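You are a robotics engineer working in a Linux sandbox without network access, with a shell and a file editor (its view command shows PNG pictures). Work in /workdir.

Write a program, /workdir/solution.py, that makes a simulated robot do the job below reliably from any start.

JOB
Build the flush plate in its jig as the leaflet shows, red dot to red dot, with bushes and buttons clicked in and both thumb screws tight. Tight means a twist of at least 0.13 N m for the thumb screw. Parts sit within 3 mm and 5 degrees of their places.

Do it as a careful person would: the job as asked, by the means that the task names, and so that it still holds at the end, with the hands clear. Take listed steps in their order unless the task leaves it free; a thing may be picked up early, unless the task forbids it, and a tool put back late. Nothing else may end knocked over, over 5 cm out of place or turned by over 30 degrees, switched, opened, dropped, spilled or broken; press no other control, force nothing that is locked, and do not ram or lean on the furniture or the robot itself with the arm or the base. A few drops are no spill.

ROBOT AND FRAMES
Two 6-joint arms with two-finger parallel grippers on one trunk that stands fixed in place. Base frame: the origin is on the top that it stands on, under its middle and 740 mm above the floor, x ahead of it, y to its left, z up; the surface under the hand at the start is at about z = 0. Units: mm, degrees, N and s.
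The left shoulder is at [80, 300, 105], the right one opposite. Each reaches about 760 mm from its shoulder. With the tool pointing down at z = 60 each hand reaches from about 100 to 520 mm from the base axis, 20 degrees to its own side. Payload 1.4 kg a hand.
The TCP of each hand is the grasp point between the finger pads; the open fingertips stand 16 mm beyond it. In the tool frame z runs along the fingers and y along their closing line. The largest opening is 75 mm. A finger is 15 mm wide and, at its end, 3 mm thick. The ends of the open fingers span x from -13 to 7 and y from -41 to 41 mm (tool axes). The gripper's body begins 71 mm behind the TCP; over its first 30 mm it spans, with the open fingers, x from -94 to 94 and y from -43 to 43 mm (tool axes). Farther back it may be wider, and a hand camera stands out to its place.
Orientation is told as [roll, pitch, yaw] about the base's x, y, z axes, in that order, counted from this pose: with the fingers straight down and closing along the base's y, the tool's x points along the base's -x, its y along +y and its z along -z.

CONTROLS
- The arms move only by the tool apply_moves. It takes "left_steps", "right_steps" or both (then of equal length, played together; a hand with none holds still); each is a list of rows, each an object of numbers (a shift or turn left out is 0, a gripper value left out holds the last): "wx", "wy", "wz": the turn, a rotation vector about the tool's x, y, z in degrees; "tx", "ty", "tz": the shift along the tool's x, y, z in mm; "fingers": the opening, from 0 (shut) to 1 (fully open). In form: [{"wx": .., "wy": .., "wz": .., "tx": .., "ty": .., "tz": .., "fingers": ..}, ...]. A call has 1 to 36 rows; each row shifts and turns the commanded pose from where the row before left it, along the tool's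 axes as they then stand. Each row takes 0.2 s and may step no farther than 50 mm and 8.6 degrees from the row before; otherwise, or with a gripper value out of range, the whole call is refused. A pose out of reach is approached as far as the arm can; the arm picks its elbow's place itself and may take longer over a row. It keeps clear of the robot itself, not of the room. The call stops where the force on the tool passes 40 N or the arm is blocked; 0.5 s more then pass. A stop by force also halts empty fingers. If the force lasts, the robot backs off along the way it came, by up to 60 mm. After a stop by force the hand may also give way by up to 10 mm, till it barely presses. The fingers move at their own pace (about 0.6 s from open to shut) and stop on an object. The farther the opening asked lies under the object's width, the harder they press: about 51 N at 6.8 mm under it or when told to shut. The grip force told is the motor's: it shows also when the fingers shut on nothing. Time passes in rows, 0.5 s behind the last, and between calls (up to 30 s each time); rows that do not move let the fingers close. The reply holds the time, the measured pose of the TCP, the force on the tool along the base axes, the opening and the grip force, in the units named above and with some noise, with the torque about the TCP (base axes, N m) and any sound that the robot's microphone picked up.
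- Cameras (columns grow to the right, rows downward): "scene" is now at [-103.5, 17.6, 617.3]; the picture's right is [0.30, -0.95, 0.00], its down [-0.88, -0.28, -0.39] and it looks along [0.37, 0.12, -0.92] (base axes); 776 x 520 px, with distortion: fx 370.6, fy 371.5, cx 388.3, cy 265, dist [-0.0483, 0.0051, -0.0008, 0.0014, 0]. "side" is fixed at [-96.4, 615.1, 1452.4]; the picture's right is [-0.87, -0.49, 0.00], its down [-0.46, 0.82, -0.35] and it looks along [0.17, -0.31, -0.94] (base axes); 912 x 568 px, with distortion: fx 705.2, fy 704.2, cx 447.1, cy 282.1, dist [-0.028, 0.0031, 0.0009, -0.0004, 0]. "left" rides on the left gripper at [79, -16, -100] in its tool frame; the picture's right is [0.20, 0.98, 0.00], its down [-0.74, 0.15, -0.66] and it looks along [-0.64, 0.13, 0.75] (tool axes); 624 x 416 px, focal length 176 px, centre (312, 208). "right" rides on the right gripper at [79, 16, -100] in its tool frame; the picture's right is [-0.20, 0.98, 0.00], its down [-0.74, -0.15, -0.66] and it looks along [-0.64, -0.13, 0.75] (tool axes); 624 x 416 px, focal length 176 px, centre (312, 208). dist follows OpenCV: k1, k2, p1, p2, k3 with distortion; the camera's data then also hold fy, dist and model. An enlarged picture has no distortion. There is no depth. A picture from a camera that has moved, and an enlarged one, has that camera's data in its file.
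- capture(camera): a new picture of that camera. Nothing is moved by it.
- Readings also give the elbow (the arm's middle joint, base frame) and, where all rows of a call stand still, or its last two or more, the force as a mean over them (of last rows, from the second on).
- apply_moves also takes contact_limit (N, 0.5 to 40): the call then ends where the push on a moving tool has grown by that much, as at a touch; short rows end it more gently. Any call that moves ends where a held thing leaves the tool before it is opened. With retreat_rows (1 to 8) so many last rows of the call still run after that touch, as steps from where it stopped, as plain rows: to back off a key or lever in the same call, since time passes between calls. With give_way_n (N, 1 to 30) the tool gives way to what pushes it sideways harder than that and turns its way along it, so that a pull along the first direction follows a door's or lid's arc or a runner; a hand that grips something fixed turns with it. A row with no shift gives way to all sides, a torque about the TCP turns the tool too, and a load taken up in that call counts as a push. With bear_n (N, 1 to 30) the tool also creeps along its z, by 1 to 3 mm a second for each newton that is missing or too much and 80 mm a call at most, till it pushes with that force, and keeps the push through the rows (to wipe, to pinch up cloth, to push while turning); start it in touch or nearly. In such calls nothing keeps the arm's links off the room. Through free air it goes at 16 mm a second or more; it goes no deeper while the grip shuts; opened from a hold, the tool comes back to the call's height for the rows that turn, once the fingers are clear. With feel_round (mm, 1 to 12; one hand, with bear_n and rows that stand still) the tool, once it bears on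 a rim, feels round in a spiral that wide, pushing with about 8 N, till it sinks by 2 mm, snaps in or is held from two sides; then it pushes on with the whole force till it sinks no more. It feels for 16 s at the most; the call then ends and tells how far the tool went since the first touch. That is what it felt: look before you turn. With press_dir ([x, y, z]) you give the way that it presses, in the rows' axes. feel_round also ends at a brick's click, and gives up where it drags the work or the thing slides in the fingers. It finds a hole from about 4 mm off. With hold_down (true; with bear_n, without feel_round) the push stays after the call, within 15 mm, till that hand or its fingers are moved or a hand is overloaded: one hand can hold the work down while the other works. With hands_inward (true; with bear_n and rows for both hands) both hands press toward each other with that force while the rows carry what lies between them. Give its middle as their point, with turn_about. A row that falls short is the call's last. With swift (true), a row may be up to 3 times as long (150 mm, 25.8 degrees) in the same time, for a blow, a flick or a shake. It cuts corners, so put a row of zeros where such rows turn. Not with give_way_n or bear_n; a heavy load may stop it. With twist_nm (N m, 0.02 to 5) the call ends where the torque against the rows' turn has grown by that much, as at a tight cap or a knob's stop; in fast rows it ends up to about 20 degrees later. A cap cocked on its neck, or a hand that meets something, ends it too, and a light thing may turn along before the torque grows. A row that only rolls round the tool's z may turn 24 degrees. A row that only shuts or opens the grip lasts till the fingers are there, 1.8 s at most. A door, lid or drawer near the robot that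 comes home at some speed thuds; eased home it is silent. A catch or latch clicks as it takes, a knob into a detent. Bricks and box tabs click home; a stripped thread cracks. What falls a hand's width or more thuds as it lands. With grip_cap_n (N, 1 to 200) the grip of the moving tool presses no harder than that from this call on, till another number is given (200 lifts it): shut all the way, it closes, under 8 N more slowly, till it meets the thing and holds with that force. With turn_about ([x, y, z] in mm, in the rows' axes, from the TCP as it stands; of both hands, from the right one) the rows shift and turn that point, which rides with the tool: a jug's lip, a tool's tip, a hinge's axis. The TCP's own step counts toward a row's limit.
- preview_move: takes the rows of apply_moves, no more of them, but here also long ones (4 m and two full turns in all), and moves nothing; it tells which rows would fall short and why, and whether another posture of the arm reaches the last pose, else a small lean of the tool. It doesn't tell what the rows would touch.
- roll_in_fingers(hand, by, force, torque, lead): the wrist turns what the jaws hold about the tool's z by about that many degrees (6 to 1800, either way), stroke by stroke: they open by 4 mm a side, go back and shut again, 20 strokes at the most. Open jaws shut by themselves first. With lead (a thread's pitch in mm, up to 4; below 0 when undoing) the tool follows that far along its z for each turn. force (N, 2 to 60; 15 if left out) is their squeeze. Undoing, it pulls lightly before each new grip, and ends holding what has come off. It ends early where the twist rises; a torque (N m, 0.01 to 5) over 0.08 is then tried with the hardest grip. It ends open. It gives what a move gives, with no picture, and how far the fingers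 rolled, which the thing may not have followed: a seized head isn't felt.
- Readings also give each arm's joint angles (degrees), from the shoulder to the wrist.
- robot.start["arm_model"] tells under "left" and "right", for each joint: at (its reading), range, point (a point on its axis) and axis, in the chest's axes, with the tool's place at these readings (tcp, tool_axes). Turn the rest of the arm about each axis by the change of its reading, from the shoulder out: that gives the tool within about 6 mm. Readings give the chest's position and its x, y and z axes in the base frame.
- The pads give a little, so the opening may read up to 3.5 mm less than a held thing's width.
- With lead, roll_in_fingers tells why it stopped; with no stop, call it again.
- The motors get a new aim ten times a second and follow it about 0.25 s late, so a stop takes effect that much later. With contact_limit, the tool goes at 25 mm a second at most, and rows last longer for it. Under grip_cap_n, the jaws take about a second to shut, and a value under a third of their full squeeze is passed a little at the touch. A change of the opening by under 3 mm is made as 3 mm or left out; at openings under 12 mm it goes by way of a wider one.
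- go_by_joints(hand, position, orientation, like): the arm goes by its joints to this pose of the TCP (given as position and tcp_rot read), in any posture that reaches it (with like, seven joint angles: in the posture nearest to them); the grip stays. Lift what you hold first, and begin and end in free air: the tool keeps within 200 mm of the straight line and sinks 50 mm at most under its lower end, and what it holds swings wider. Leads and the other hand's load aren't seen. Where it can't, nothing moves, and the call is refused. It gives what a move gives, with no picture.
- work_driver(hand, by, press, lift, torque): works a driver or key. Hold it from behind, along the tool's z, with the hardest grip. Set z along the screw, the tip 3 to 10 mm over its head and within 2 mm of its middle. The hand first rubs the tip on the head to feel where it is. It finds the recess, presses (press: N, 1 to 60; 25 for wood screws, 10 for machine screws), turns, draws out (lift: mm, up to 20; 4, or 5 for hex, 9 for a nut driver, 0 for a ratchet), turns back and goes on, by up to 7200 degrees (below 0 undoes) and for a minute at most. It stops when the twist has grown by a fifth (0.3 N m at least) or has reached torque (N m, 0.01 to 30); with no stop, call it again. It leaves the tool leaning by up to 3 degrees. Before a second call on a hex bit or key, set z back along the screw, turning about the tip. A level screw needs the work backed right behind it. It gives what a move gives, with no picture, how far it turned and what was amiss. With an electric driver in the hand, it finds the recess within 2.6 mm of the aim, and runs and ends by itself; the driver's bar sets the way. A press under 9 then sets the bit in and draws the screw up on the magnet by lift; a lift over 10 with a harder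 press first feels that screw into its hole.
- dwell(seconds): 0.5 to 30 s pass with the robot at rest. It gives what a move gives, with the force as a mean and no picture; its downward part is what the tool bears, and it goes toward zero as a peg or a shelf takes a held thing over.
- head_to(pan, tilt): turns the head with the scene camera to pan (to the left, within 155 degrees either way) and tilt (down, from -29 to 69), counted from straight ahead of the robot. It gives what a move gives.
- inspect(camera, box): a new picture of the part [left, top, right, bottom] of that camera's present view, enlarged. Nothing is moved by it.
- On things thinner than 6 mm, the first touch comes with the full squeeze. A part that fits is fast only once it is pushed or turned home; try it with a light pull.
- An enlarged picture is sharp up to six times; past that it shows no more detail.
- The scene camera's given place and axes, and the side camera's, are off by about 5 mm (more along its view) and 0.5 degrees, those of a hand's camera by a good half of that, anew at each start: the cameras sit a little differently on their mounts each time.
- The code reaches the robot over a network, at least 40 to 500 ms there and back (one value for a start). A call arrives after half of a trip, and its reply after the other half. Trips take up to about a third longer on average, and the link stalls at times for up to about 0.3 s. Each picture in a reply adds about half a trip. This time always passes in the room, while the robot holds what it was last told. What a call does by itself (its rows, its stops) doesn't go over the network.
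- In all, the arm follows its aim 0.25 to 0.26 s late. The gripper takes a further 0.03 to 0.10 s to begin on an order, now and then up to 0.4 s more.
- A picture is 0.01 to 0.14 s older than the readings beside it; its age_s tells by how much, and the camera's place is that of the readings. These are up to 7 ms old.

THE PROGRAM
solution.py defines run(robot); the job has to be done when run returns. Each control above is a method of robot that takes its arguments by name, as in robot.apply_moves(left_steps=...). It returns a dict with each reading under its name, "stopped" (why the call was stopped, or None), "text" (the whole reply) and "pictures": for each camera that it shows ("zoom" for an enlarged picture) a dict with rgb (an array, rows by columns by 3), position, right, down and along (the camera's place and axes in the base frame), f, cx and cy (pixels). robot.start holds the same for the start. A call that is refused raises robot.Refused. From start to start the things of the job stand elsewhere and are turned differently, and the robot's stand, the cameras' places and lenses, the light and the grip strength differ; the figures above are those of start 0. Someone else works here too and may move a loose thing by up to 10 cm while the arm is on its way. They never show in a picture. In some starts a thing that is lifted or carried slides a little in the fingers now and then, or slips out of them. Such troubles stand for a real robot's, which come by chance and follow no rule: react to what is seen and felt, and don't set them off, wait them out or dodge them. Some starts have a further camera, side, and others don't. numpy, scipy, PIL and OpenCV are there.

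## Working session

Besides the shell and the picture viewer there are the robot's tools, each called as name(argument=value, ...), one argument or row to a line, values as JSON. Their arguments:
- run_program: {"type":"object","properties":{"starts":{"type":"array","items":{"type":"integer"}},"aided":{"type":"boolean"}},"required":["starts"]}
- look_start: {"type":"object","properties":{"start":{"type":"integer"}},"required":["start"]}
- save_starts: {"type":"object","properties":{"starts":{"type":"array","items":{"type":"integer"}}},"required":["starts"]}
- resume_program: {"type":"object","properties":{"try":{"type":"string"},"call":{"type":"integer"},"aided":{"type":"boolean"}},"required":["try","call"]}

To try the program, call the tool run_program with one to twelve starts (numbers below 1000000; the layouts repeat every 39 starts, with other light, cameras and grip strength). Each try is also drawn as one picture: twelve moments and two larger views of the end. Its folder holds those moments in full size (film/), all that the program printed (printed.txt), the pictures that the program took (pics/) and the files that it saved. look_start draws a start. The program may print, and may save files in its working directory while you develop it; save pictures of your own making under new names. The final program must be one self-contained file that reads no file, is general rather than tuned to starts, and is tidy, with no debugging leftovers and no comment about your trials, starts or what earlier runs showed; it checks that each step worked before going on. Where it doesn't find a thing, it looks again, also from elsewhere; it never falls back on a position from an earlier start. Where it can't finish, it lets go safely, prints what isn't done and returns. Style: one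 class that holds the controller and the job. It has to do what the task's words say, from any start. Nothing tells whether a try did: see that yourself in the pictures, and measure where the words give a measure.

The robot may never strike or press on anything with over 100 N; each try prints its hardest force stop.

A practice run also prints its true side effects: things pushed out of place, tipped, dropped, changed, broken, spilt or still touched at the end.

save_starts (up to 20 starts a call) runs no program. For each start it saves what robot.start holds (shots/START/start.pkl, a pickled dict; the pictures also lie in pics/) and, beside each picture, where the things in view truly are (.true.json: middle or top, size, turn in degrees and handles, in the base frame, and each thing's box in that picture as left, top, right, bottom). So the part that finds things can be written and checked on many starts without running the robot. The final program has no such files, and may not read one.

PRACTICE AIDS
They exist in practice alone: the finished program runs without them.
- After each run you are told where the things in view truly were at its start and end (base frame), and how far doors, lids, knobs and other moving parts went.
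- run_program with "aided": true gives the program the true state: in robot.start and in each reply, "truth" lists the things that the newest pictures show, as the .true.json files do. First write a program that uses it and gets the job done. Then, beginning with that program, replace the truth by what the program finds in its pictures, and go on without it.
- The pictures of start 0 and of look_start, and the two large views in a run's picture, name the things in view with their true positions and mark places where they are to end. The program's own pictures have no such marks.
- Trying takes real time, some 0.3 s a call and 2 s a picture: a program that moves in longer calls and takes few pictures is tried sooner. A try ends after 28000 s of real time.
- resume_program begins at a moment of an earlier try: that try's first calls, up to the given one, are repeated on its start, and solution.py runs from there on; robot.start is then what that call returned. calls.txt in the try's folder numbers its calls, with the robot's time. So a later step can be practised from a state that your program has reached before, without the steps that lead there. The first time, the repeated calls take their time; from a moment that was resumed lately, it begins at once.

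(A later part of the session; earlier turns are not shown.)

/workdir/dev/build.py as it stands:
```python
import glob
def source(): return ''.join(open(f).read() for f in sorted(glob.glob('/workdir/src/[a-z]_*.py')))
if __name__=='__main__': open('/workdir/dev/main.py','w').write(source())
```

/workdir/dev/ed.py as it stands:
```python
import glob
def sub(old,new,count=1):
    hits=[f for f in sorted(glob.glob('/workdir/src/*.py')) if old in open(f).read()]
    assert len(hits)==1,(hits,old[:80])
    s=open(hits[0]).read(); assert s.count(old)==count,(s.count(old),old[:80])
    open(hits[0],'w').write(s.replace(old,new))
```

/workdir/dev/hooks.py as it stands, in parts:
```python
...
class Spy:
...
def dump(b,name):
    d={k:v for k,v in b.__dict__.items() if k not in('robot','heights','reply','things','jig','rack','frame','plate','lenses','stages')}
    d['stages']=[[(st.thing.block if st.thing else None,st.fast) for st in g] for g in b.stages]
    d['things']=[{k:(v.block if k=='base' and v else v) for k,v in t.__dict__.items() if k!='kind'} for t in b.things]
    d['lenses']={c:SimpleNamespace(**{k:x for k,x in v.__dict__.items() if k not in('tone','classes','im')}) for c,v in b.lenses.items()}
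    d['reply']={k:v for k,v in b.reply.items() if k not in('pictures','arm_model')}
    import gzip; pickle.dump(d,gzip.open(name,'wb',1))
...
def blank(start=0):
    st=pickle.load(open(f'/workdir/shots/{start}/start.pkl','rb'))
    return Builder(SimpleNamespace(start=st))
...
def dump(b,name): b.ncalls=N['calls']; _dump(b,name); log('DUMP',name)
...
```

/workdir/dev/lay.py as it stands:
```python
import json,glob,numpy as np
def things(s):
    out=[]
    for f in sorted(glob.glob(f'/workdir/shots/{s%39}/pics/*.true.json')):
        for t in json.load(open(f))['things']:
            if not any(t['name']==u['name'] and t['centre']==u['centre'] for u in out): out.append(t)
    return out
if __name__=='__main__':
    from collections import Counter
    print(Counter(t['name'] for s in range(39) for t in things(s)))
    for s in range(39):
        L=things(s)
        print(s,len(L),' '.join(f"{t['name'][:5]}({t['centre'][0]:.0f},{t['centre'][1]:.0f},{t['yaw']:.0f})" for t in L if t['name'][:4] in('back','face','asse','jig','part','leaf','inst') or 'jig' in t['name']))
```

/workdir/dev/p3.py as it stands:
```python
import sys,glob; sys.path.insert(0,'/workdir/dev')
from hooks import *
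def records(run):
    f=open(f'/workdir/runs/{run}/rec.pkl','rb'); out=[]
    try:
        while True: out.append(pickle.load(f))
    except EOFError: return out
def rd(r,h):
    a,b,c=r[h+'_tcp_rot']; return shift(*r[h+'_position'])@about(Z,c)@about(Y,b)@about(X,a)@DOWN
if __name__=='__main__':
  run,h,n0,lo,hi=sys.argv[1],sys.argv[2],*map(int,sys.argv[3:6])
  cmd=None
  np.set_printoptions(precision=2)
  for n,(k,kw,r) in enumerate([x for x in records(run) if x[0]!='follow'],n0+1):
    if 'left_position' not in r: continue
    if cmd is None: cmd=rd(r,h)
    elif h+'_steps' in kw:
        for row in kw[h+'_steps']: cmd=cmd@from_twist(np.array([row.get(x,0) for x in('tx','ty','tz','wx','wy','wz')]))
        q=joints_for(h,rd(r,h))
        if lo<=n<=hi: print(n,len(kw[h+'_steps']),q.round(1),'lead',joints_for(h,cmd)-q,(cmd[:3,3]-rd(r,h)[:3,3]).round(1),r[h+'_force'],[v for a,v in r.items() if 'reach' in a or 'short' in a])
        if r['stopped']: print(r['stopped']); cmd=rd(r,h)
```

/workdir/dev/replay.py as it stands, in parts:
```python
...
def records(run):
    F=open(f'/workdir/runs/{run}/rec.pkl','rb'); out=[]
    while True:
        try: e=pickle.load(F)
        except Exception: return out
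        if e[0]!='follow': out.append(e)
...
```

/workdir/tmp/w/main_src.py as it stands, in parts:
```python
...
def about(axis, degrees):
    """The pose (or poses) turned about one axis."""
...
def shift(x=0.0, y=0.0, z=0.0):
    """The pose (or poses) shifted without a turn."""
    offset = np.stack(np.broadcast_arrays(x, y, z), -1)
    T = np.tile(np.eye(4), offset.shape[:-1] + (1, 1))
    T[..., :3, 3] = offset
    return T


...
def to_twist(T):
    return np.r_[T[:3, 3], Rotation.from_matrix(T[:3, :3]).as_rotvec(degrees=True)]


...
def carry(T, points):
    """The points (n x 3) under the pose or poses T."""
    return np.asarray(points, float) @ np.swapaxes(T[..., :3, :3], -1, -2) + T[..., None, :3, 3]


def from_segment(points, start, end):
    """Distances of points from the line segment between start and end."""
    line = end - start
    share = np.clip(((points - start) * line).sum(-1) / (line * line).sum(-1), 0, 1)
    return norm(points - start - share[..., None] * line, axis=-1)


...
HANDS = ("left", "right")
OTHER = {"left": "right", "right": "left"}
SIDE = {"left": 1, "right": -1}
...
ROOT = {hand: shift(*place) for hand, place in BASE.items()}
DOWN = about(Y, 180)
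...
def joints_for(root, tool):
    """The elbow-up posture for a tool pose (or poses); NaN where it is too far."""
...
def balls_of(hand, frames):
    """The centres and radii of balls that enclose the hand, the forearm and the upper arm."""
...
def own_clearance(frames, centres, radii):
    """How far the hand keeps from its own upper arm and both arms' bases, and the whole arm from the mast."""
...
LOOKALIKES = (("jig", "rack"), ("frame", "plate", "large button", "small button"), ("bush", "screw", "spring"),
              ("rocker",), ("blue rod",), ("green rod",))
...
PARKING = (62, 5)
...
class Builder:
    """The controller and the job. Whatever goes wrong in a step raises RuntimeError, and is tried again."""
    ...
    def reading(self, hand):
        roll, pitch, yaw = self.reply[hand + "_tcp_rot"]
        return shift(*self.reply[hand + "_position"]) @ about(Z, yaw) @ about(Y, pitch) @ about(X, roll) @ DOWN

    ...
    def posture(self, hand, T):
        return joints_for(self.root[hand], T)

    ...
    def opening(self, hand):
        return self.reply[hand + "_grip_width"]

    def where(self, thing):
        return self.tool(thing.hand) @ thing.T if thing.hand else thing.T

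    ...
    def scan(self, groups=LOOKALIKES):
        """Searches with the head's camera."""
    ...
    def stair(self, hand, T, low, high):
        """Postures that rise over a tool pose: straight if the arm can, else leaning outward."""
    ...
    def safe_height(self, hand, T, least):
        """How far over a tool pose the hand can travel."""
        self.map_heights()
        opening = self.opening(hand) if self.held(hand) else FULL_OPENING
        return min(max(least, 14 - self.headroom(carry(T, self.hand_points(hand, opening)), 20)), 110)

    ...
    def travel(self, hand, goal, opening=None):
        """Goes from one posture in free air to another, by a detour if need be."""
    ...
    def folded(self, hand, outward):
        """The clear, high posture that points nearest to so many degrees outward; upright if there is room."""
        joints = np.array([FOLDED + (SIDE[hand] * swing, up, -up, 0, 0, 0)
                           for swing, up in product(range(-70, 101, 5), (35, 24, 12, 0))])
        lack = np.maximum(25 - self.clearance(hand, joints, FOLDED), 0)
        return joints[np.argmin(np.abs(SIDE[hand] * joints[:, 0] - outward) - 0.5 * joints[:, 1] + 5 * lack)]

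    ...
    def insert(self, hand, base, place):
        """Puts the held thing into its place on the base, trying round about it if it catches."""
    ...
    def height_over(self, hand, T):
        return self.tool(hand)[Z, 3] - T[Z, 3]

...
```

```bash
cd /workdir; cat > /tmp/e6.py <<'EOF'
import sys; sys.path.insert(0,'/workdir/dev')
from ed import sub
sub('''def frames_of(root, joints):''','''def raised(hand, poses, height):
    """Tool poses raised by so much; close to the arm's own base they also draw away from it."""
    away = poses[..., :2, 3] - BASE[hand][:2]
    reach = norm(away, axis=-1)
    share = np.clip(1.2 * (height - 25), 0, np.maximum(160 - reach, 0)) / reach
    return shift(share * away[..., X], share * away[..., Y], height) @ poses


def frames_of(root, joints):''')
sub('''        raised = self.posture(hand, shift(z=HOVER) @ poses[live])
        postures = np.stack([joints[0, live], np.where(np.isnan(raised), joints[1, live], raised)])''','''        above = self.posture(hand, raised(hand, poses[live], HOVER))
        postures = np.stack([joints[0, live], np.where(np.isnan(above), joints[1, live], above)])''')
sub('''        """Postures that rise over a tool pose: straight if the arm can, else leaning outward."""
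        heights = np.linspace(low, high, int(abs(high - low) / 6) + 2)[:, None]
        swing = np.degrees(np.arctan2(*(T[:2, 3] - BASE[hand][:2])[::-1]))
        leans = about(Z, swing) @ about(Y, -np.arange(0, 50, 1.0)) @ about(Z, -swing)
        joints = self.posture(hand, shift(*T[:2, 3], T[Z, 3] + heights) @ leans @ shift(*-T[:3, 3]) @ T)
        spare = np.minimum(self.spare(hand, joints), 1.5)
        if spare.max(1).min() < -6:
            raise RuntimeError("the arm cannot get there")
        return list(joints[np.arange(len(joints)), spare.argmax(1)])''','''        """Postures between two heights over a tool pose, as far as the arm gets; it leans outward if it must."""
        swing = np.degrees(np.arctan2(*(T[:2, 3] - BASE[hand][:2])[::-1]))
        leans = about(Z, swing) @ about(Y, -np.arange(0, 50, 1.0)) @ about(Z, -swing)
        heights = np.linspace(low, high, int(abs(high - low) / 6) + 2)[:, None]
        joints = self.posture(hand, raised(hand, shift(*T[:3, 3]) @ leans @ shift(*-T[:3, 3]) @ T, heights))
        spare = np.minimum(self.spare(hand, joints), 1.5)
        if spare.max() < -6:
            raise RuntimeError("the arm cannot get there")
        return list(joints[np.arange(len(joints)), spare.argmax(1)][spare.max(1) >= -6])''')
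sub('''        height = self.safe_height(hand, T, least)
        self.travel(hand, self.stair(hand, T, height, height)[0], opening)
        return height''','''        self.travel(hand, self.stair(hand, T, 0, self.safe_height(hand, T, least))[-1], opening)
        return self.height_over(hand, T)''')
EOF
python3 /tmp/e6.py; cd tmp/w; (python3 /workdir/dev/off.py $(seq 0 19) > o1.txt 2>&1 &) ; python3 /workdir/dev/off.py $(seq 20 38) > o2.txt 2>&1; sleep 20; cat o1.txt o2.txt | cut -c1-260
```

```text
0 [295. 180.] fra:l5 bus:l0 bus:r1 blu:r9l4 gre:r2 roc:r7l1 roc:l12l3 spr:l0 spr:l1 spr:l1 spr:r1 pla:l6 scr:r5 scr:r7l2 lar:l2 sma:r2
1 [295. 280.] fra:l2 bus:l0 bus:l2 blu:r9l4 gre:r11l4 roc:r6l1 roc:l10l1 spr:l0 spr:l0 spr:l0 spr:l1 pla:l7 scr:r7l2 scr:l7r3 lar:l1 sma:l2
2 [ 295. -320.] fra:r3 bus:r8 bus? blu:r10l5 gre:r14r4 roc:r2 roc:r4 spr:r0 spr:r0 spr:r0 spr:r0 pla:r7 scr:r7 scr:r9r4 lar:r1 sma:r7r1
3 [295. 180.] fra:l2 bus:l1 bus:l2 blu:r9r6 gre:l7 roc:r6l1 roc:r4 spr:l1 spr:l1 spr:r1 spr:r1 pla:l6 scr:l5 scr:l7l4 lar:l1 sma:l2
4 [295. 280.] fra:l2 bus:l0 bus:l2 blu:r12l7 gre:l8l5 roc:l4 roc:r5 spr:l0 spr:l0 spr:l1 spr:l1 pla:l6 scr:r7l4 scr:l11r2 lar:l1 sma:l1
5 [245. 280.] fra:l2 bus:l0 bus:l1 blu:l7l6 gre:l11l6 roc:l1 roc:r8l1 spr:l0 spr:l0 spr:l0 spr:l0 pla:l5 scr:l7l4 scr:r7r4 lar:l1 sma:l3
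6 [295.  80.] fra:l5 bus:l0 bus:r1 blu:l8l3 gre:r7r6 roc:r4 roc:r12*l1 spr:r1 spr:r1 spr:r0 spr:r0 pla:l3 scr:r7l4 scr:r8r2 lar:l2 sma:r1
7 [245. 280.] fra:l2 bus:l0 bus:l2 blu:l9l6 gre:r8 roc:l2 roc:r7l1 spr:l0 spr:l0 spr:l0 spr:l0 pla:l5 scr:l5 scr:l6 lar:l1 sma:l1
WHY 8 blue rod [283.   0.   6.] tilt 81.0 yaw 126.0 room 276.0  l r=374 spare 55 n246 clear 161 tight -5.3 over 43 all 0 r r=374 spare 51 n555 clear 194 tight -9.2 over 41 all 0
8 [295. 180.] fra:l2 bus:l0 bus:l1 blu:FAIL gre:r8l4 roc:r6l1 roc:r4 spr:l0 spr:l1 spr:l1 spr:r1 pla:l2 scr:r8l3 scr:r9r4 lar:l2 sma:r2
WHY 9 green rod [ 39. -77.   6.] tilt 81.0 yaw 76.0 room 441.0  l r=378 spare 59 n247 clear 2 tight 4.9 over 69 all 0 r r=224 spare 42 n253 clear 3 tight 4.2 over 70 all 0
WHY 9 rocker [   7. -190.    4.] tilt 0.0 yaw 98.0 room 330.0  l r=493 spare 49 n144 clear -3 tight 4.9 over 78 all 0 r r=122 spare 29 n248 clear 2 tight 4.9 over 78 all 0
9 [245. 180.] fra:l2 bus:l1 bus:l5 blu:r9 gre:FAIL roc:r7l1 roc:FAIL spr:l0 spr:l1 spr:r1 spr:r1 pla:l6 scr:r7l5 scr:r7r2 lar:l1 sma:r2
10 [295. 230.] fra:l2 bus:l1 bus:l2 blu:r12l4 gre:l6l5 roc:l3 roc:l3 spr:l0 spr:l0 spr:l0 spr:l1 pla:l3 scr:l7l4 scr:r7l2 lar:l1 sma:r3
11 [295. 180.] fra:l2 bus:l1 bus:r4 blu:r14r4 gre:l9l5 roc:l3 roc:r6l1 spr:l0 spr:l1 spr:l1 spr:r1 pla:l5 scr:r7l4 scr:r7l2 lar:l2 sma:l1
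12 [295. 180.] fra:l2 bus:l1 bus:l1 blu:r6 gre:r11r7 roc:l3 roc:r8l2 spr:l0 spr:l1 spr:l1 spr:r1 pla:l2 scr:r7l4 scr:l7l4 lar:r4l1 sma:r2
13 [295. 230.] fra:l3 bus:l0 bus:r5l1 blu:l9l6 gre:l7 roc:l3 roc:l4 spr:l0 spr:l0 spr:l0 spr:l1 pla:l10 scr:l7l4 scr:l13l4 lar:l2 sma:l1
14 [295. 280.] fra:l5 bus:l0 bus:l1 blu:l8l6 gre:r7 roc:l5 roc:r6l1 spr:l0 spr:l0 spr:l0 spr:l1 pla:l3 scr:l7l4 scr:l9l4 lar:r4l1 sma:l1
WHY 15 small button [409.  75.   8.] tilt 0.0 yaw 91.0 room 94.0  l r=415 spare 48 n56 clear 46 tight -8.2 over 63 all 0 r r=512 spare 52 n20 clear 46 tight -9.0 over 62 all 0
15 [295. 180.] fra:l2 bus:l1 bus:r1 blu:l7l4 gre:r7r4 roc:l2 roc:r6 spr:l0 spr:l1 spr:l1 spr:r1 pla:l6 scr:l5 scr:r7r4 lar:l3 sma:FAIL
WHY 16 blue rod [623. -20.   5.] tilt 80.0 yaw 171.0 room 80.0  l r=648 spare 52 n50 clear 16 tight 3.7 over 26 all 0 r r=629 spare 53 n55 clear 16 tight 3.7 over 27 all 0
16 [295. 230.] fra:l2 bus:l0 bus:r6l1 blu:FAIL gre:r7l4 roc:l3 roc:l5 spr:l0 spr:l0 spr:l0 spr:l1 pla:l6 scr:l7l4 scr:r9l3 lar:l1 sma:l2
17 [295.  80.] fra:l5 bus:l0 bus:r1 blu:r7 gre:r8r5 roc:r4 roc:r3 spr:r1 spr:r1 spr:r0 spr:r1 pla:l3 scr:r7l2 scr:r8r3 lar:r2 sma:r1
18 [295. 230.] fra:l2 bus:l1 bus:l1 blu:l9l6 gre:r8r5 roc:l4 roc:l6 spr:l0 spr:l0 spr:l0 spr:l1 pla:l5 scr:r8l3 scr:l9l4 lar:l1 sma:r2
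WHY 19 screw [261. 100.  11.] tilt 90.0 yaw 55.0 room 305.0  l r=284 spare 45 n445 clear 155 tight -40.4 over 43 all 0 r r=448 spare 66 n122 clear 146 tight -39.8 over 45 all 0
19 [295. 230.] fra:l2 bus:l1 bus:l10 blu:r7l4 gre:l9 roc:l4 roc:r4l1 spr:l0 spr:l0 spr:l0 spr:l1 pla:l10l3 scr:l6 scr:FAIL lar:l1 sma:l2
20 [295. 180.] fra:l2 bus:l0 bus:r2 blu:r9r6 gre:r7 roc:l4 roc:r6l1 spr:l0 spr:l1 spr:r1 spr:r1 pla:l3 scr:r7l4 scr:r4 lar:l1 sma:r4
21 [295. 280.] fra:l2 bus:l0 bus:l1 blu:l7l6 gre:r10r7 roc:l4 roc:r4 spr:l0 spr:l0 spr:l0 spr:l1 pla:l4 scr:r8l5 scr:r9l5 lar:l1 sma:l1
WHY 22 plate [714. 393.   7.] tilt 0.0 yaw -117.0 room 236.0  l r=661 spare -4 r r=953 spare -99
22 [406. 201.] fra:l2 bus:l1 bus:l1 blu:l15l8 gre:l10l5 roc:l1 roc:l4 spr:l0 spr:l0 spr:l0 spr:l0 pla:FAIL scr:l7l2 scr:l8l4 lar:l5 sma:l2
23 [295. 180.] fra:l2 bus:l1 bus:r1 blu:r6 gre:r7l6 roc:r6 roc:r6 spr:l0 spr:l1 spr:l1 spr:l1 pla:l5 scr:r7l2 scr:r7r2 lar:l2 sma:r2
WHY 24 blue rod [136. 281.   6.] tilt 81.0 yaw -96.0 room 420.0  l r=78 spare 25 n582 clear -11 tight 4.7 over 51 all 0 r r=586 spare 67 n99 clear -14 tight 3.4 over 8 all 0
24 [295. 280.] fra:l3 bus:l1 bus:l1 blu:FAIL gre:l6l5 roc:l2 roc:l9l1 spr:l0 spr:l0 spr:l1 spr:l1 pla:l6 scr:r7l2 scr:r7l2 lar:l1 sma:r6
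25 [ 295. -220.] fra:r3 bus:r1 bus:r1 blu:r8l3 gre:r10r4 roc:r3 roc:r8r1 spr:r0 spr:r0 spr:r0 spr:r0 pla:l5r1 scr:r7l4 scr:r22r7r2 lar:r1 sma:r1
WHY 26 bush [ 593. -742.    9.] tilt 0.0 yaw 60.0 room 132.0  l r=1170 spare -99 r r=692 spare 3 n1 clear 57 tight 9.1 over -27 all 0
WHY 26 small button [ 476. -659.    8.] tilt 0.0 yaw 46.0 room 131.0  l r=1045 spare -99 r r=549 spare -99
26 [ 295. -320.] fra:r3 bus:r1 bus:FAIL blu:r6 gre:r6 roc:r3 roc:r3 spr:r0 spr:r0 spr:r0 spr:r0 pla:r3 scr:r5 scr:r10r2 lar:r1 sma:FAIL
27 [ 295. -220.] fra:r3 bus:r0 bus:r1 blu:r8l5 gre:r7r4 roc:r1 roc:r3 spr:r0 spr:r0 spr:r0 spr:r0 pla:r7 scr:r1 scr:r6 lar:r3 sma:r1
28 [295. 280.] fra:l2 bus:l1 bus:l1 blu:l9l6 gre:l9l5 roc:l1 roc:l3 spr:l0 spr:l0 spr:l0 spr:l1 pla:l4 scr:l5 scr:r8l2 lar:l1 sma:r3
WHY 29 screw [226. 103.  11.] tilt 90.0 yaw 15.0 room 335.0  l r=258 spare 42 n423 clear 144 tight -10.4 over 58 all 0 r r=436 spare 63 n239 clear 141 tight -11.6 over 60 all 0
29 [295. 230.] fra:l2 bus:l1 bus:r5l1 blu:l10l6 gre:l1 roc:l3 roc:l8l3 spr:l0 spr:l0 spr:l0 spr:l1 pla:l10 scr:r7l4 scr:FAIL lar:l2 sma:l2
30 [245. 330.] fra:l3 bus:l1 bus:l3 blu:l7l6 gre:r10r5 roc:l3 roc:r8l1 spr:l0 spr:l0 spr:l0 spr:l0 pla:l7 scr:l7l4 scr:l11l5 lar:l1 sma:l2
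31 [295. 280.] fra:l2 bus:l2 bus:l10l1 blu:l9l6 gre:r9l4 roc:r4l1 roc:r5 spr:l0 spr:l0 spr:l0 spr:l1 pla:l6 scr:r7l2 scr:r5 lar:l1 sma:l2
32 [295. 280.] fra:l5 bus:l1 bus:l1 blu:l7 gre:r15l6 roc:l1 roc:l3 spr:l0 spr:l0 spr:l0 spr:l1 pla:l4 scr:l1 scr:r7r3 lar:l2 sma:l1
33 [295. 230.] fra:l3 bus:l1 bus:l1 blu:l9l6 gre:l4 roc:l3 roc:l6 spr:l0 spr:l0 spr:l0 spr:l1 pla:l6 scr:r7l2 scr:l8l4 lar:l1 sma:r2
34 [295. 180.] fra:l2 bus:l1 bus:r1 blu:l7 gre:l23*r5 roc:r6l3 roc:r4 spr:l0 spr:l1 spr:r1 spr:r1 pla:l3 scr:r7l2 scr:r5 lar:l1 sma:l1
35 [245. 130.] fra:l7l3 bus:l1 bus:r1 blu:l20*l6 gre:r8r6 roc:r4 roc:r6 spr:r1 spr:r1 spr:r0 spr:r1 pla:l3 scr:l7l2 scr:l8l2 lar:l2 sma:r2
WHY 36 screw [ 255. -231.   11.] tilt 90.0 yaw 4.0 room 245.0  l r=566 spare 32 n111 clear 64 tight -8.6 over 45 all 0 r r=207 spare 40 n171 clear 93 tight 2.5 over 64 all 0
36 [245. 230.] fra:l2 bus:l1 bus:r1 blu:r15* gre:r7r6 roc:l3 roc:r2 spr:l0 spr:l0 spr:l1 spr:l1 pla:l2 scr:l5 scr:FAIL lar:l1 sma:l1
WHY 37 green rod [297. 157.   6.] tilt 81.0 yaw -149.0 room 310.0  l r=277 spare 46 n602 clear 165 tight -21.4 over 52 all 0 r r=515 spare 70 n153 clear 116 tight -21.4 over 30 all 0
37 [245. 280.] fra:l2 bus:l1 bus:l1 blu:l9l6 gre:FAIL roc:l4 roc:l9l1 spr:l0 spr:l0 spr:l0 spr:l0 pla:l7 scr:l8 scr:r7r2 lar:l1 sma:l1
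38 [295. 180.] fra:l2 bus:l0 bus:r1 blu:r9r4 gre:l8l5 roc:l5 roc:r4 spr:l1 spr:l1 spr:r1 spr:r1 pla:l3 scr:l7l2 scr:r8l2 lar:l1 sma:r2
```

```bash
cd /workdir; grep -n "def raised" -A7 src/b_robot.py; grep -n "def stair" -A11 src/f_move.py; grep -n "def hover" -A4 src/g_job.py; pgrep -af off.py | head; cat solution.py
```

```text
41:def raised(hand, poses, height):
42-    """Tool poses raised by so much; close to the arm's own base they also draw away from it."""
43-    away = poses[..., :2, 3] - BASE[hand][:2]
44-    reach = norm(away, axis=-1)
45-    share = np.clip(1.2 * (height - 25), 0, np.maximum(160 - reach, 0)) / reach
46-    return shift(share * away[..., X], share * away[..., Y], height) @ poses
47-
48-
204:    def stair(self, hand, T, low, high):
205-        """Postures between two heights over a tool pose, as far as the arm gets; it leans outward if it must."""
206-        swing = np.degrees(np.arctan2(*(T[:2, 3] - BASE[hand][:2])[::-1]))
207-        leans = about(Z, swing) @ about(Y, -np.arange(0, 50, 1.0)) @ about(Z, -swing)
208-        heights = np.linspace(low, high, int(abs(high - low) / 6) + 2)[:, None]
209-        joints = self.posture(hand, raised(hand, shift(*T[:3, 3]) @ leans @ shift(*-T[:3, 3]) @ T, heights))
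210-        spare = np.minimum(self.spare(hand, joints), 1.5)
211-        if spare.max() < -6:
212-            raise RuntimeError("the arm cannot get there")
213-        return list(joints[np.arange(len(joints)), spare.argmax(1)][spare.max(1) >= -6])
214-
215-    def safe_height(self, hand, T, least):
8:    def hover(self, hand, T, least, opening=None):
9-        """Travels to a posture high enough over a tool pose; returns how high that is."""
10-        self.travel(hand, self.stair(hand, T, 0, self.safe_height(hand, T, least))[-1], opening)
11-        return self.height_over(hand, T)
12-
import os; os.environ['OPENBLAS_NUM_THREADS']='1'; os.environ['OMP_NUM_THREADS']='1'
import sys; sys.path.insert(0,'/workdir/dev')
from hooks import *
run=guard(full)
```

```bash
cd /workdir/runs; for r in 039_* 040_*; do n=$(grep -c "SHOVE " $r/log.txt); [ $n -gt 0 ] && { echo "== $r $n $(tail -3 $r/printed.txt | head -1 | cut -c1-80)"; grep -E "SHOVED? " $r/log.txt | cut -c1-175 | sed 's/\[ *[0-9]* *[0-9.]*\]//' | head -6; }; done
```

```text
== 040_start118 1 The flush plate is built.
 SHOVE screw [ 273.1 -236.1   11. ] tilt 90.1 yaw -176.5 left cost 1.2 q [-70.  51.  58.  44.  12.  22.] tilt 30 [ 267.2 -210.    19. ] -> [ 267.2 -235.    19. ]
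 SHOVED [ 273.9 -236.6   11.2] tilt 90.3 yaw -176.8
== 040_start119 1 KeyError('too many setbacks')
 SHOVE bush [ 154.6 -332.9    8.3] tilt 0.6 yaw -3.3 right cost 3.9 q [ 24.   6. 139.  72.  -3.  77.] tilt 37 [ 159.8 -310.1   17.4] -> [ 173.7 -414.2   17.5]
== 040_start123 4 The flush plate is built.
 SHOVE screw [372.2 327.6  11.2] tilt 89.8 yaw -58.8 left cost 1.0 q [ 12.   9. 119.  41. -17. -55.] tilt 20 [368.9 350.4  19.1] -> [369.2 323.4  19.1]
 SHOVED [374.8 318.7  10.9] tilt 90.2 yaw -51.4
 SHOVE screw [373.8 318.6  11.1] tilt 90.2 yaw -51.3 left cost 0.9 q [ 25.  11. 123.  44. -20.  95.] tilt 20 [371.6 339.2  18.7] -> [371.9 313.2  18.7]
 SHOVED [362.5 306.5  11.2] tilt 90.4 yaw -81.8
 SHOVE screw [ 413.1 -395.5   10.9] tilt 90.5 yaw -16.0 right cost 0.5 q [-11.  23. 100.  48.   4.  26.] tilt 10 [ 411.3 -376.5   18.7] -> [ 411.6 -404.5   18.7]
 SHOVED [ 412.2 -413.4   11.2] tilt 89.9 yaw -33.1
== 040_start126 5 KeyError('too many setbacks')
 SHOVE green rod [ 42.5 -65.2   7.4] tilt 80.4 yaw 78.6 left cost 2.5 q [-90.  23. 101.  46. -12.  -0.] tilt 16 [ 26.6 -57.9  18.9] -> [  95.7 -104.    19.1]
 SHOVED [ 100.8 -125.1    7.4] tilt 80.1 yaw -5.0
 SHOVE rocker [   9.1 -173.     4.4] tilt 0.2 yaw 99.2 right cost 2.3 q [139.  21. 128.  71.  -7.   8.] tilt 40 [  -3.4 -209.4   17.6] -> [   4.1 -160.    17.8]
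 SHOVE rocker [   9.1 -173.     4.4] tilt 0.2 yaw 99.2 right cost 2.4 q [129.  21. 128.  71.  -4.   4.] tilt 40 [   4.  -209.8   17.6] -> [   3.3 -174.8   17.7]
 SHOVED [ -22.1 -161.5    4.4] tilt 1.7 yaw 98.9
 SHOVE rocker [ -22.1 -161.5    4.4] tilt 1.7 yaw 98.9 right cost 1.2 q [111. -16. 143.  53.  -0. -21.] tilt 0 [  -4.1 -176.5   17.8] -> [ -27.9 -166.1   17.8]
== 040_start132 1 The flush plate is built.
 SHOVE small button [409.4  67.5  -0.2] tilt 0.4 yaw 90.0 left cost 2.9 q [-20.  28.  94.  55. -30. -84.] tilt 30 [411.2 122.   19. ] -> [409.3  -3.   19.1]
 SHOVED [406.9 -54.   -0.3] tilt 0.5 yaw 87.4
== 040_start136 5 KeyError('too many setbacks')
 SHOVE bush [135.8 279.8   8.3] tilt 0.2 yaw -4.4 right cost 9.0 q [ 74.  46.  74.  27.  18. -64.] tilt 36 [130.1 254.3  16.8] -> [140.6 277.   16.8]
 SHOVED [137.8 292.2   8.1] tilt 0.3 yaw 9.4
 SHOVE bush [137.4 293.6   8.2] tilt 0.7 yaw 0.6 right cost 7.3 q [ 72.  63.  48.  28.  34. -31.] tilt 51 [144.9 310.6  16.7] -> [134.  179.   16.7]
 SHOVED [137.9 292.5   8.1] tilt 0.8 yaw -1.4
 SHOVE bush [137.6 293.3   8.2] tilt 0.4 yaw 0.6 right cost 7.4 q [ 72.  63.  48.  28.  34. -31.] tilt 51 [145.2 310.3  16.7] -> [134.1 177.7  16.6]
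 SHOVED [121.9 273.6   8. ] tilt 0.3 yaw -3.1
== 040_start141 3 KeyError('too many setbacks')
 SHOVE blue rod [127.4 280.4   6.8] tilt 81.6 yaw -96.3 left cost 10.3 q [-48.   5. 139.  69.  17.  50.] tilt 37 [121.6 253.3  17.4] -> [129.5 277.   17.5]
 SHOVED None
 SHOVE blue rod [127.2 280.5   6.9] tilt 81.6 yaw -96.3 left cost 10.2 q [-48.   5. 139.  69.  17.  50.] tilt 37 [121.4 253.4  17.4] -> [129.3 277.1  17.5]
 SHOVED None
 SHOVE blue rod [127.1 280.6   6.8] tilt 81.7 yaw -96.3 left cost 10.2 q [-48.   5. 139.  69.  17.  50.] tilt 37 [121.4 253.4  17.4] -> [129.3 277.2  17.5]
== 040_start143 59 The flush plate is built.
 SHOVE bush [ 611.1 -724.6    8.1] tilt 0.6 yaw -1.5 right cost 12.0 q [-40.  70.  37.  18.   0. -52.] tilt 55 [ 620.9 -720.2   16.8] -> [ 517.2 -704.3   16.8]
 SHOVED [ 615.  -726.3    8. ] tilt 1.2 yaw 4.6
 SHOVE bush [ 615.  -726.3    8. ] tilt 1.2 yaw 4.6 right cost 12.5 q [-36.  68.  42.  24.  16. 104.] tilt 48 [ 627.9 -709.6   15.2] -> [ 547.5 -758.4   15.3]
 SHOVED [ 614.4 -726.8    8. ] tilt 0.8 yaw -3.1
 SHOVE bush [ 614.4 -726.8    8. ] tilt 0.8 yaw -3.1 right cost 12.5 q [-36.  68.  42.  24.  16. 105.] tilt 48 [ 627.3 -710.2   15.2] -> [ 547.8 -758.5   15.3]
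 SHOVED [ 615.3 -725.1    8. ] tilt 0.8 yaw -1.4
```

```bash
cd /workdir/tmp/w; cat > /tmp/oc.py <<'EOF'
import sys; sys.path.insert(0,'/workdir/dev')
from replay import *
b=blank(0)
def parts(h,q):
    fr=frames_of(ROOT[h],q); c,radii=balls_of(h,fr); n=len(HAND_BALLS)
    beyond = np.array([np.abs(c[:n] - (46.5, y, 0)) - (19, 65, 55) for y in (-300, 300)])
    base = norm(np.maximum(beyond, 0), axis=-1).min(0) - 29.5-radii[:n]
    ua=from_segment(c[:n], fr[1][:3,3],fr[2][:3,3]) - 36-radii[:n]
    foot = from_segment(c, np.array([0, 0, -20.0]), np.array([0, 0, 41.0])) - 51-radii
    mast=from_segment(c,*MAST)-30-radii
    return ' '.join(f'{k} {v.min():.0f}({v.argmin()})' for k,v in (('base',base),('upper',ua),('foot',foot),('mast',mast)))
for run in sorted(glob.glob('/workdir/runs/0[34]*')):
    run=run.split('/')[-1]
    if int(run[:3])<38: continue
    for n,(k,kw,r) in enumerate(records(run),1):
        for key in r:
            if 'out of reach' in key and 'would meet' in r[key]:
                h=key.split()[0]; b.reply=r; q=joints_for(ROOT[h],b.reading(h)); print(run,n,h[0],r[key].split('meet')[1][:34],q.round(),r[h+'_grip_width'],parts(h,q))
EOF
python3 /tmp/oc.py | cut -c1-200 | head -40; grep -n -A22 "SHOVE bush" /workdir/runs/040_start143/log.txt | grep -v -E "see|recogn" | head -24 | cut -c1-220
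```

```text
038_start1 120 l  the robot's body; short by 13.0 m [-12. -19. 144.  30. -18. -30.] 16.8 base 70(7) upper 46(7) foot 240(16) mast 239(13)
038_start5 295 r  the robot's body; short by 11.0 m [ -5. -23. 139.  73.  12. -52.] 36.1 base 20(0) upper -1(2) foot 218(7) mast 215(13)
040_start126 199 r  the robot's body; short by 10.0 m [93. 35. 69. 48. -2. -7.] 42.0 base 13(0) upper 203(7) foot 51(7) mast 26(7)
040_start126 201 r  the robot's body; short by 24.0 m [93. 35. 70. 48. -2. -8.] 42.0 base 13(0) upper 203(7) foot 51(7) mast 26(7)
040_start126 367 l  the robot's body; short by 3.0 mm [-95.  22.  98.  43.  -3.  -5.] 30.0 base 54(4) upper 169(7) foot 12(1) mast 5(7)
040_start126 369 l  the robot's body; short by 6.0 mm [-95.  22.  98.  43.  -4.  -5.] 30.0 base 53(4) upper 169(7) foot 11(1) mast 6(7)
040_start126 370 l  the robot's body; short by 7.0 mm [-95.  22.  98.  43.  -4.  -5.] 30.0 base 53(4) upper 169(7) foot 11(1) mast 6(7)
040_start126 371 l  the robot's body; short by 7.0 mm [-95.  22.  98.  43.  -4.  -5.] 30.0 base 53(4) upper 169(7) foot 11(1) mast 6(7)
040_start126 384 l  the robot's body; short by 5.0 mm [-95.  22.  97.  43.  -4.  -5.] 29.8 base 54(4) upper 169(7) foot 13(1) mast 7(7)
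040_start126 386 l  the robot's body; short by 11.0 m [-95.  22.  97.  43.  -4.  -5.] 29.8 base 54(4) upper 169(7) foot 13(1) mast 7(7)
040_start126 387 l  the robot's body; short by 10.0 m [-95.  22.  97.  43.  -4.  -5.] 29.8 base 54(4) upper 169(7) foot 13(1) mast 7(7)
040_start126 388 l  the robot's body; short by 10.0 m [-95.  22.  97.  43.  -4.  -5.] 29.8 base 54(4) upper 169(7) foot 13(1) mast 7(7)
040_start126 514 r  the robot's body; short by 6.0 mm [ 99.  -7. 127.  75.   3. -12.] 74.7 base 16(0) upper 27(7) foot 35(5) mast 23(5)
040_start126 519 r  the robot's body; short by 11.0 m [100.  -7. 123.  79.   2. -12.] 74.7 base 26(0) upper 31(7) foot 50(5) mast 26(5)
040_start126 524 r  the robot's body; short by 7.0 mm [103. -10. 123.  80.   3. -12.] 74.7 base 28(0) upper 30(7) foot 62(5) mast 29(5)
040_start126 529 r  the robot's body; short by 4.0 mm [110. -10. 121.  82.   2.  -9.] 74.7 base 38(0) upper 26(7) foot 70(4) mast 36(8)
040_start126 559 r  the robot's body; short by 4.0 mm [116. -12. 128.  70.   4. -20.] 74.5 base 21(0) upper 45(7) foot 53(4) mast 34(4)
040_start126 562 r  the robot's body; short by 4.0 mm [115. -12. 127.  70.   4. -20.] 62.4 base 21(0) upper 45(7) foot 52(4) mast 33(4)
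040_start136 169 l  the robot's body; short by 3.0 mm [ 36. -40. 126.  86. -21. -13.] 74.9 base 62(0) upper -2(7) foot 219(15) mast 128(13)
040_start136 199 l  the robot's body; short by 7.0 mm [ 35. -43. 128.  86. -21.  -7.] 74.9 base 53(0) upper -3(7) foot 214(15) mast 123(13)
040_start136 216 r  the other arm; short by 3.0 mm an [ 70.  56.  37.  42.  35. -34.] 74.9 base 75(0) upper 194(7) foot 152(14) mast 127(13)
040_start136 297 r  the other arm; short by 14.0 mm a [ 74.  42.  31.  55.  18. -67.] 74.7 base 164(0) upper 203(8) foot 179(15) mast 132(13)
040_start136 302 r  the other arm; short by 6.0 mm an [ 74.  42.  31.  55.  18. -67.] 74.7 base 164(0) upper 203(8) foot 179(15) mast 132(13)
177:[ 133  145.0] SHOVE bush [ 611.1 -724.6    8.1] tilt 0.6 yaw -1.5 right cost 12.0 q [-40.  70.  37.  18.   0. -52.] tilt 55 [ 620.9 -720.2   16.8] -> [ 517.2 -704.3   16.8]
178-[ 134  145.0]   apply r 21  f=75 -> [ 597.8 -736.    64.5] F [-6.3  6.9 -0.7] w 75.0 0.0  
183-[ 137  151.3]   apply r 1 {'grip_cap_n': 15} f=0 -> [ 598.8 -737.1   60. ] F [-0.7  0.8  0.4] w 0.0 0.0  
184-[ 138  156.8]   apply r 5   -> [ 607.2 -735.5   49.7] F [ 6.7 -6.6  0.2] w 0.0 0.0  
185-[ 139  158.3]   apply r 1   -> [ 606.5 -734.    41. ] F [-0.5  0.4  0.7] w 0.0 0.0  
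186-[ 140  159.1]   apply r 1   -> [ 610.  -735.1   47.8] F [-8.1  6.3  0. ] w 0.0 0.0  
187-[ 141  159.8]   apply r 1   -> [ 607.4 -734.1   40.5] F [ 7.3 -6.8  0.1] w 0.0 0.1  
188-[ 142  160.7]   apply r 1   -> [ 608.9 -733.4   40.7] F [-2.6  2.4 -0.4] w 0.0 0.1  
189-[ 143  161.4]   apply r 7 {'contact_limit': 12}  -> [ 609.2 -734.1   41.7] F [ 8.1 -8.   0.1] w 0.0 0.1 stopped in row 2 (right hand): the force on the tool changed by as much as was asked; the commanded pose now lie
190-[ 144  162.5]   apply r 8   -> [ 609.2 -734.6  104.8] F [ 1.6 -0.7 -0.5] w 0.0 0.0  
191-[ 145  164.7]   apply r 1  f=75 -> [ 609.4 -734.8  110.3] F [ 0.8 -0.7  1.3] w 74.9 0.0  
197-[ 147  165.9] SHOVED [ 615.  -726.3    8. ] tilt 1.2 yaw 4.6
198:[ 147  165.9] SHOVE bush [ 615.  -726.3    8. ] tilt 1.2 yaw 4.6 right cost 12.5 q [-36.  68.  42.  24.  16. 104.] tilt 48 [ 627.9 -709.6   15.2] -> [ 547.5 -758.4   15.3]
199-[ 148  165.9]   apply r 23  f=75 -> [ 611.9 -721.7   70.2] F [-3.4  3.6 -0.6] w 74.9 0.1  
204-[ 151  172.9]   apply r 1 {'grip_cap_n': 15} f=0 -> [ 614.9 -721.5   69.9] F [-0.1 -1.1  0. ] w 0.0 0.1  
205-[ 152  178.3]   apply r 5   -> [ 613.9 -722.4   54.7] F [-7.1  6.9  0.3] w 0.0 0.1  
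206-[ 153  179.9]   apply r 1   -> [ 612.  -722.7   37.7] F [-9.   8.2 -1.1] w 0.0 0.1  
207-[ 154  180.6]   apply r 1   -> [ 613.6 -720.5   38.1] F [-4.1  2.  -1.3] w 0.0 0.0  
208-[ 155  181.4]   apply r 1   -> [ 614.9 -721.1   42. ] F [ 5.1 -4.8  0. ] w 0.0 0.1  
209-[ 156  182.2]   apply r 6 {'contact_limit': 12}  -> [ 613.3 -722.2   38.5] F [ 0.2 -0.8  0. ] w 0.0 0.0 stopped in row 3 (right hand): the force on the tool changed by as much as was asked; the commanded pose now lie
210-[ 157  183.4]   apply r 8   -> [ 613.5 -720.1  103.9] F [ 5.9 -3.3 -0.1] w 0.0 0.1  
211-[ 158  185.6]   apply r 1  f=75 -> [ 613.  -721.1  108.1] F [ 0.2 -1.2 -0.2] w 75.0 0.0  
217-[ 160  186.9] SHOVED [ 614.4 -726.8    8. ] tilt 0.8 yaw -3.1
218:[ 160  186.9] SHOVE bush [ 614.4 -726.8    8. ] tilt 0.8 yaw -3.1 right cost 12.5 q [-36.  68.  42.  24.  16. 105.] tilt 48 [ 627.3 -710.2   15.2] -> [ 547.8 -758.5   15.3]
```

```bash
cd /workdir; wc -l dev/p?.py; cat dev/p4.py | head -50; ls runs | head -30 | tr '\n' ' '; grep -l preview runs/0[0-2]*/calls.txt | tr '\n' ' '
```

```text
  13 dev/p1.py
  11 dev/p2.py
  21 dev/p3.py
  10 dev/p4.py
  55 total
import sys,glob; sys.path.insert(0,'/workdir/dev')
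from p3 import *
last=None; br={}
for n,(k,kw,r) in enumerate(records(sys.argv[1]),88):
    if 'left_position' in r: last=r
    elif kw['camera']!='scene':
        h=kw['camera']; p=list(r['pictures'].values())[0]
        u,_,vt=np.linalg.svd(np.c_[p['right'],p['down'],p['along']])
        B=inv(rd(last,h))@pose(p['position'],u@vt)
        if k=='capture': br.setdefault(h,B); print(n,h,to_twist(B@inv(br[h])).round(2).tolist(),list(r))
010_start0 010_start2 010_start22 010_start26 010_start33 010_start37 010_start8 010_start9 011_start45 011_start6 011_start84 012_start0 012_start2 012_start22 012_start6 013_start0 013_start2 013_start22 013_start6 014_start0 018_start0 019_start0 022_start0 023_start0 024_start0 025_start0 026_start0 027_start0 028_start0 029_start0 runs/011_start45/calls.txt runs/011_start6/calls.txt runs/011_start84/calls.txt 
```

```bash
cd /workdir; cat > dev/p5.py <<'EOF'
import sys; sys.path.insert(0,'/workdir/dev')
from hooks import *
def oc(h,q):
    fr=frames_of(ROOT[h],q); return own_clearance(fr,*balls_of(h,fr))
def probe(robot):
    s=int(os.getcwd().split('start')[-1]); rng=np.random.default_rng(s)
    b=Builder(Spy(robot)); b.scan(LOOKALIKES[:2]); out=[]
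    b.rest={h:b.folded(h,PARKING[0]) for h in HANDS}
    for h in HANDS: b.travel(h,b.rest[h],75 if s%2==0 else 22)
    for h in HANDS:
        q0=b.joints(h); n=0
        while n<170:
            p=rng.uniform((-60,-330,12),(190,330,110)); 
            T=shift(*p)@about(Z,rng.uniform(0,360))@about(Y,rng.uniform(0,45))@about(Z,rng.uniform(0,360))@DOWN
            q=joints_for(ROOT[h],T)
            if b.spare(h,q)<2 or not -4<oc(h,q)<32 or carry(T,b.bodies[h])[:,2].min()<8: continue
            up=joints_for(ROOT[h],raised(h,T,np.array([120,90,60,40,25,12,0.])))
            up=up[b.spare(h,up)>0]
            if len(up)<3: continue
            mid=np.array([q[0]-SIDE[h]*-15,0,95,55,0,q[5]]); mid2=mid.copy(); mid2[0]=q0[0]; 
            corners=[q0,mid2,mid,up[0]]
            path=np.vstack([np.linspace(a,c,int(np.abs(c-a).max()/14)+2)[1:] for a,c in zip(corners,corners[1:])]+[up[1:]])
            c=oc(h,path)
            if len(path)>36 or c[:-len(up)].min()<max(oc(h,q),10)+5 or b.spare(h,path).min()<0: continue
            P=frames_of(ROOT[h],np.vstack([q0,path]))[6]
            rows=[dict(zip(("tx","ty","tz","wx","wy","wz"),to_twist(t).tolist())) for t in inv(P[:-1])@P[1:]]
            n+=1
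            try: txt=robot.preview_move(**{h+'_steps':rows})['text']
            except robot.Refused as e: txt='REFUSED '+str(e)
            out.append((h,path,txt,b.opening(h),b.joints(OTHER[h])))
    pickle.dump(out,open('probe.pkl','wb')); print(len(out),sum('every row' in o[2] for o in out),sum('REFUSED' in o[2] for o in out))
EOF
cp dev/head.txt solution.py; printf 'from p5 import probe\nrun=guard(probe)\n' >> solution.py
```

```text
(no output)
```

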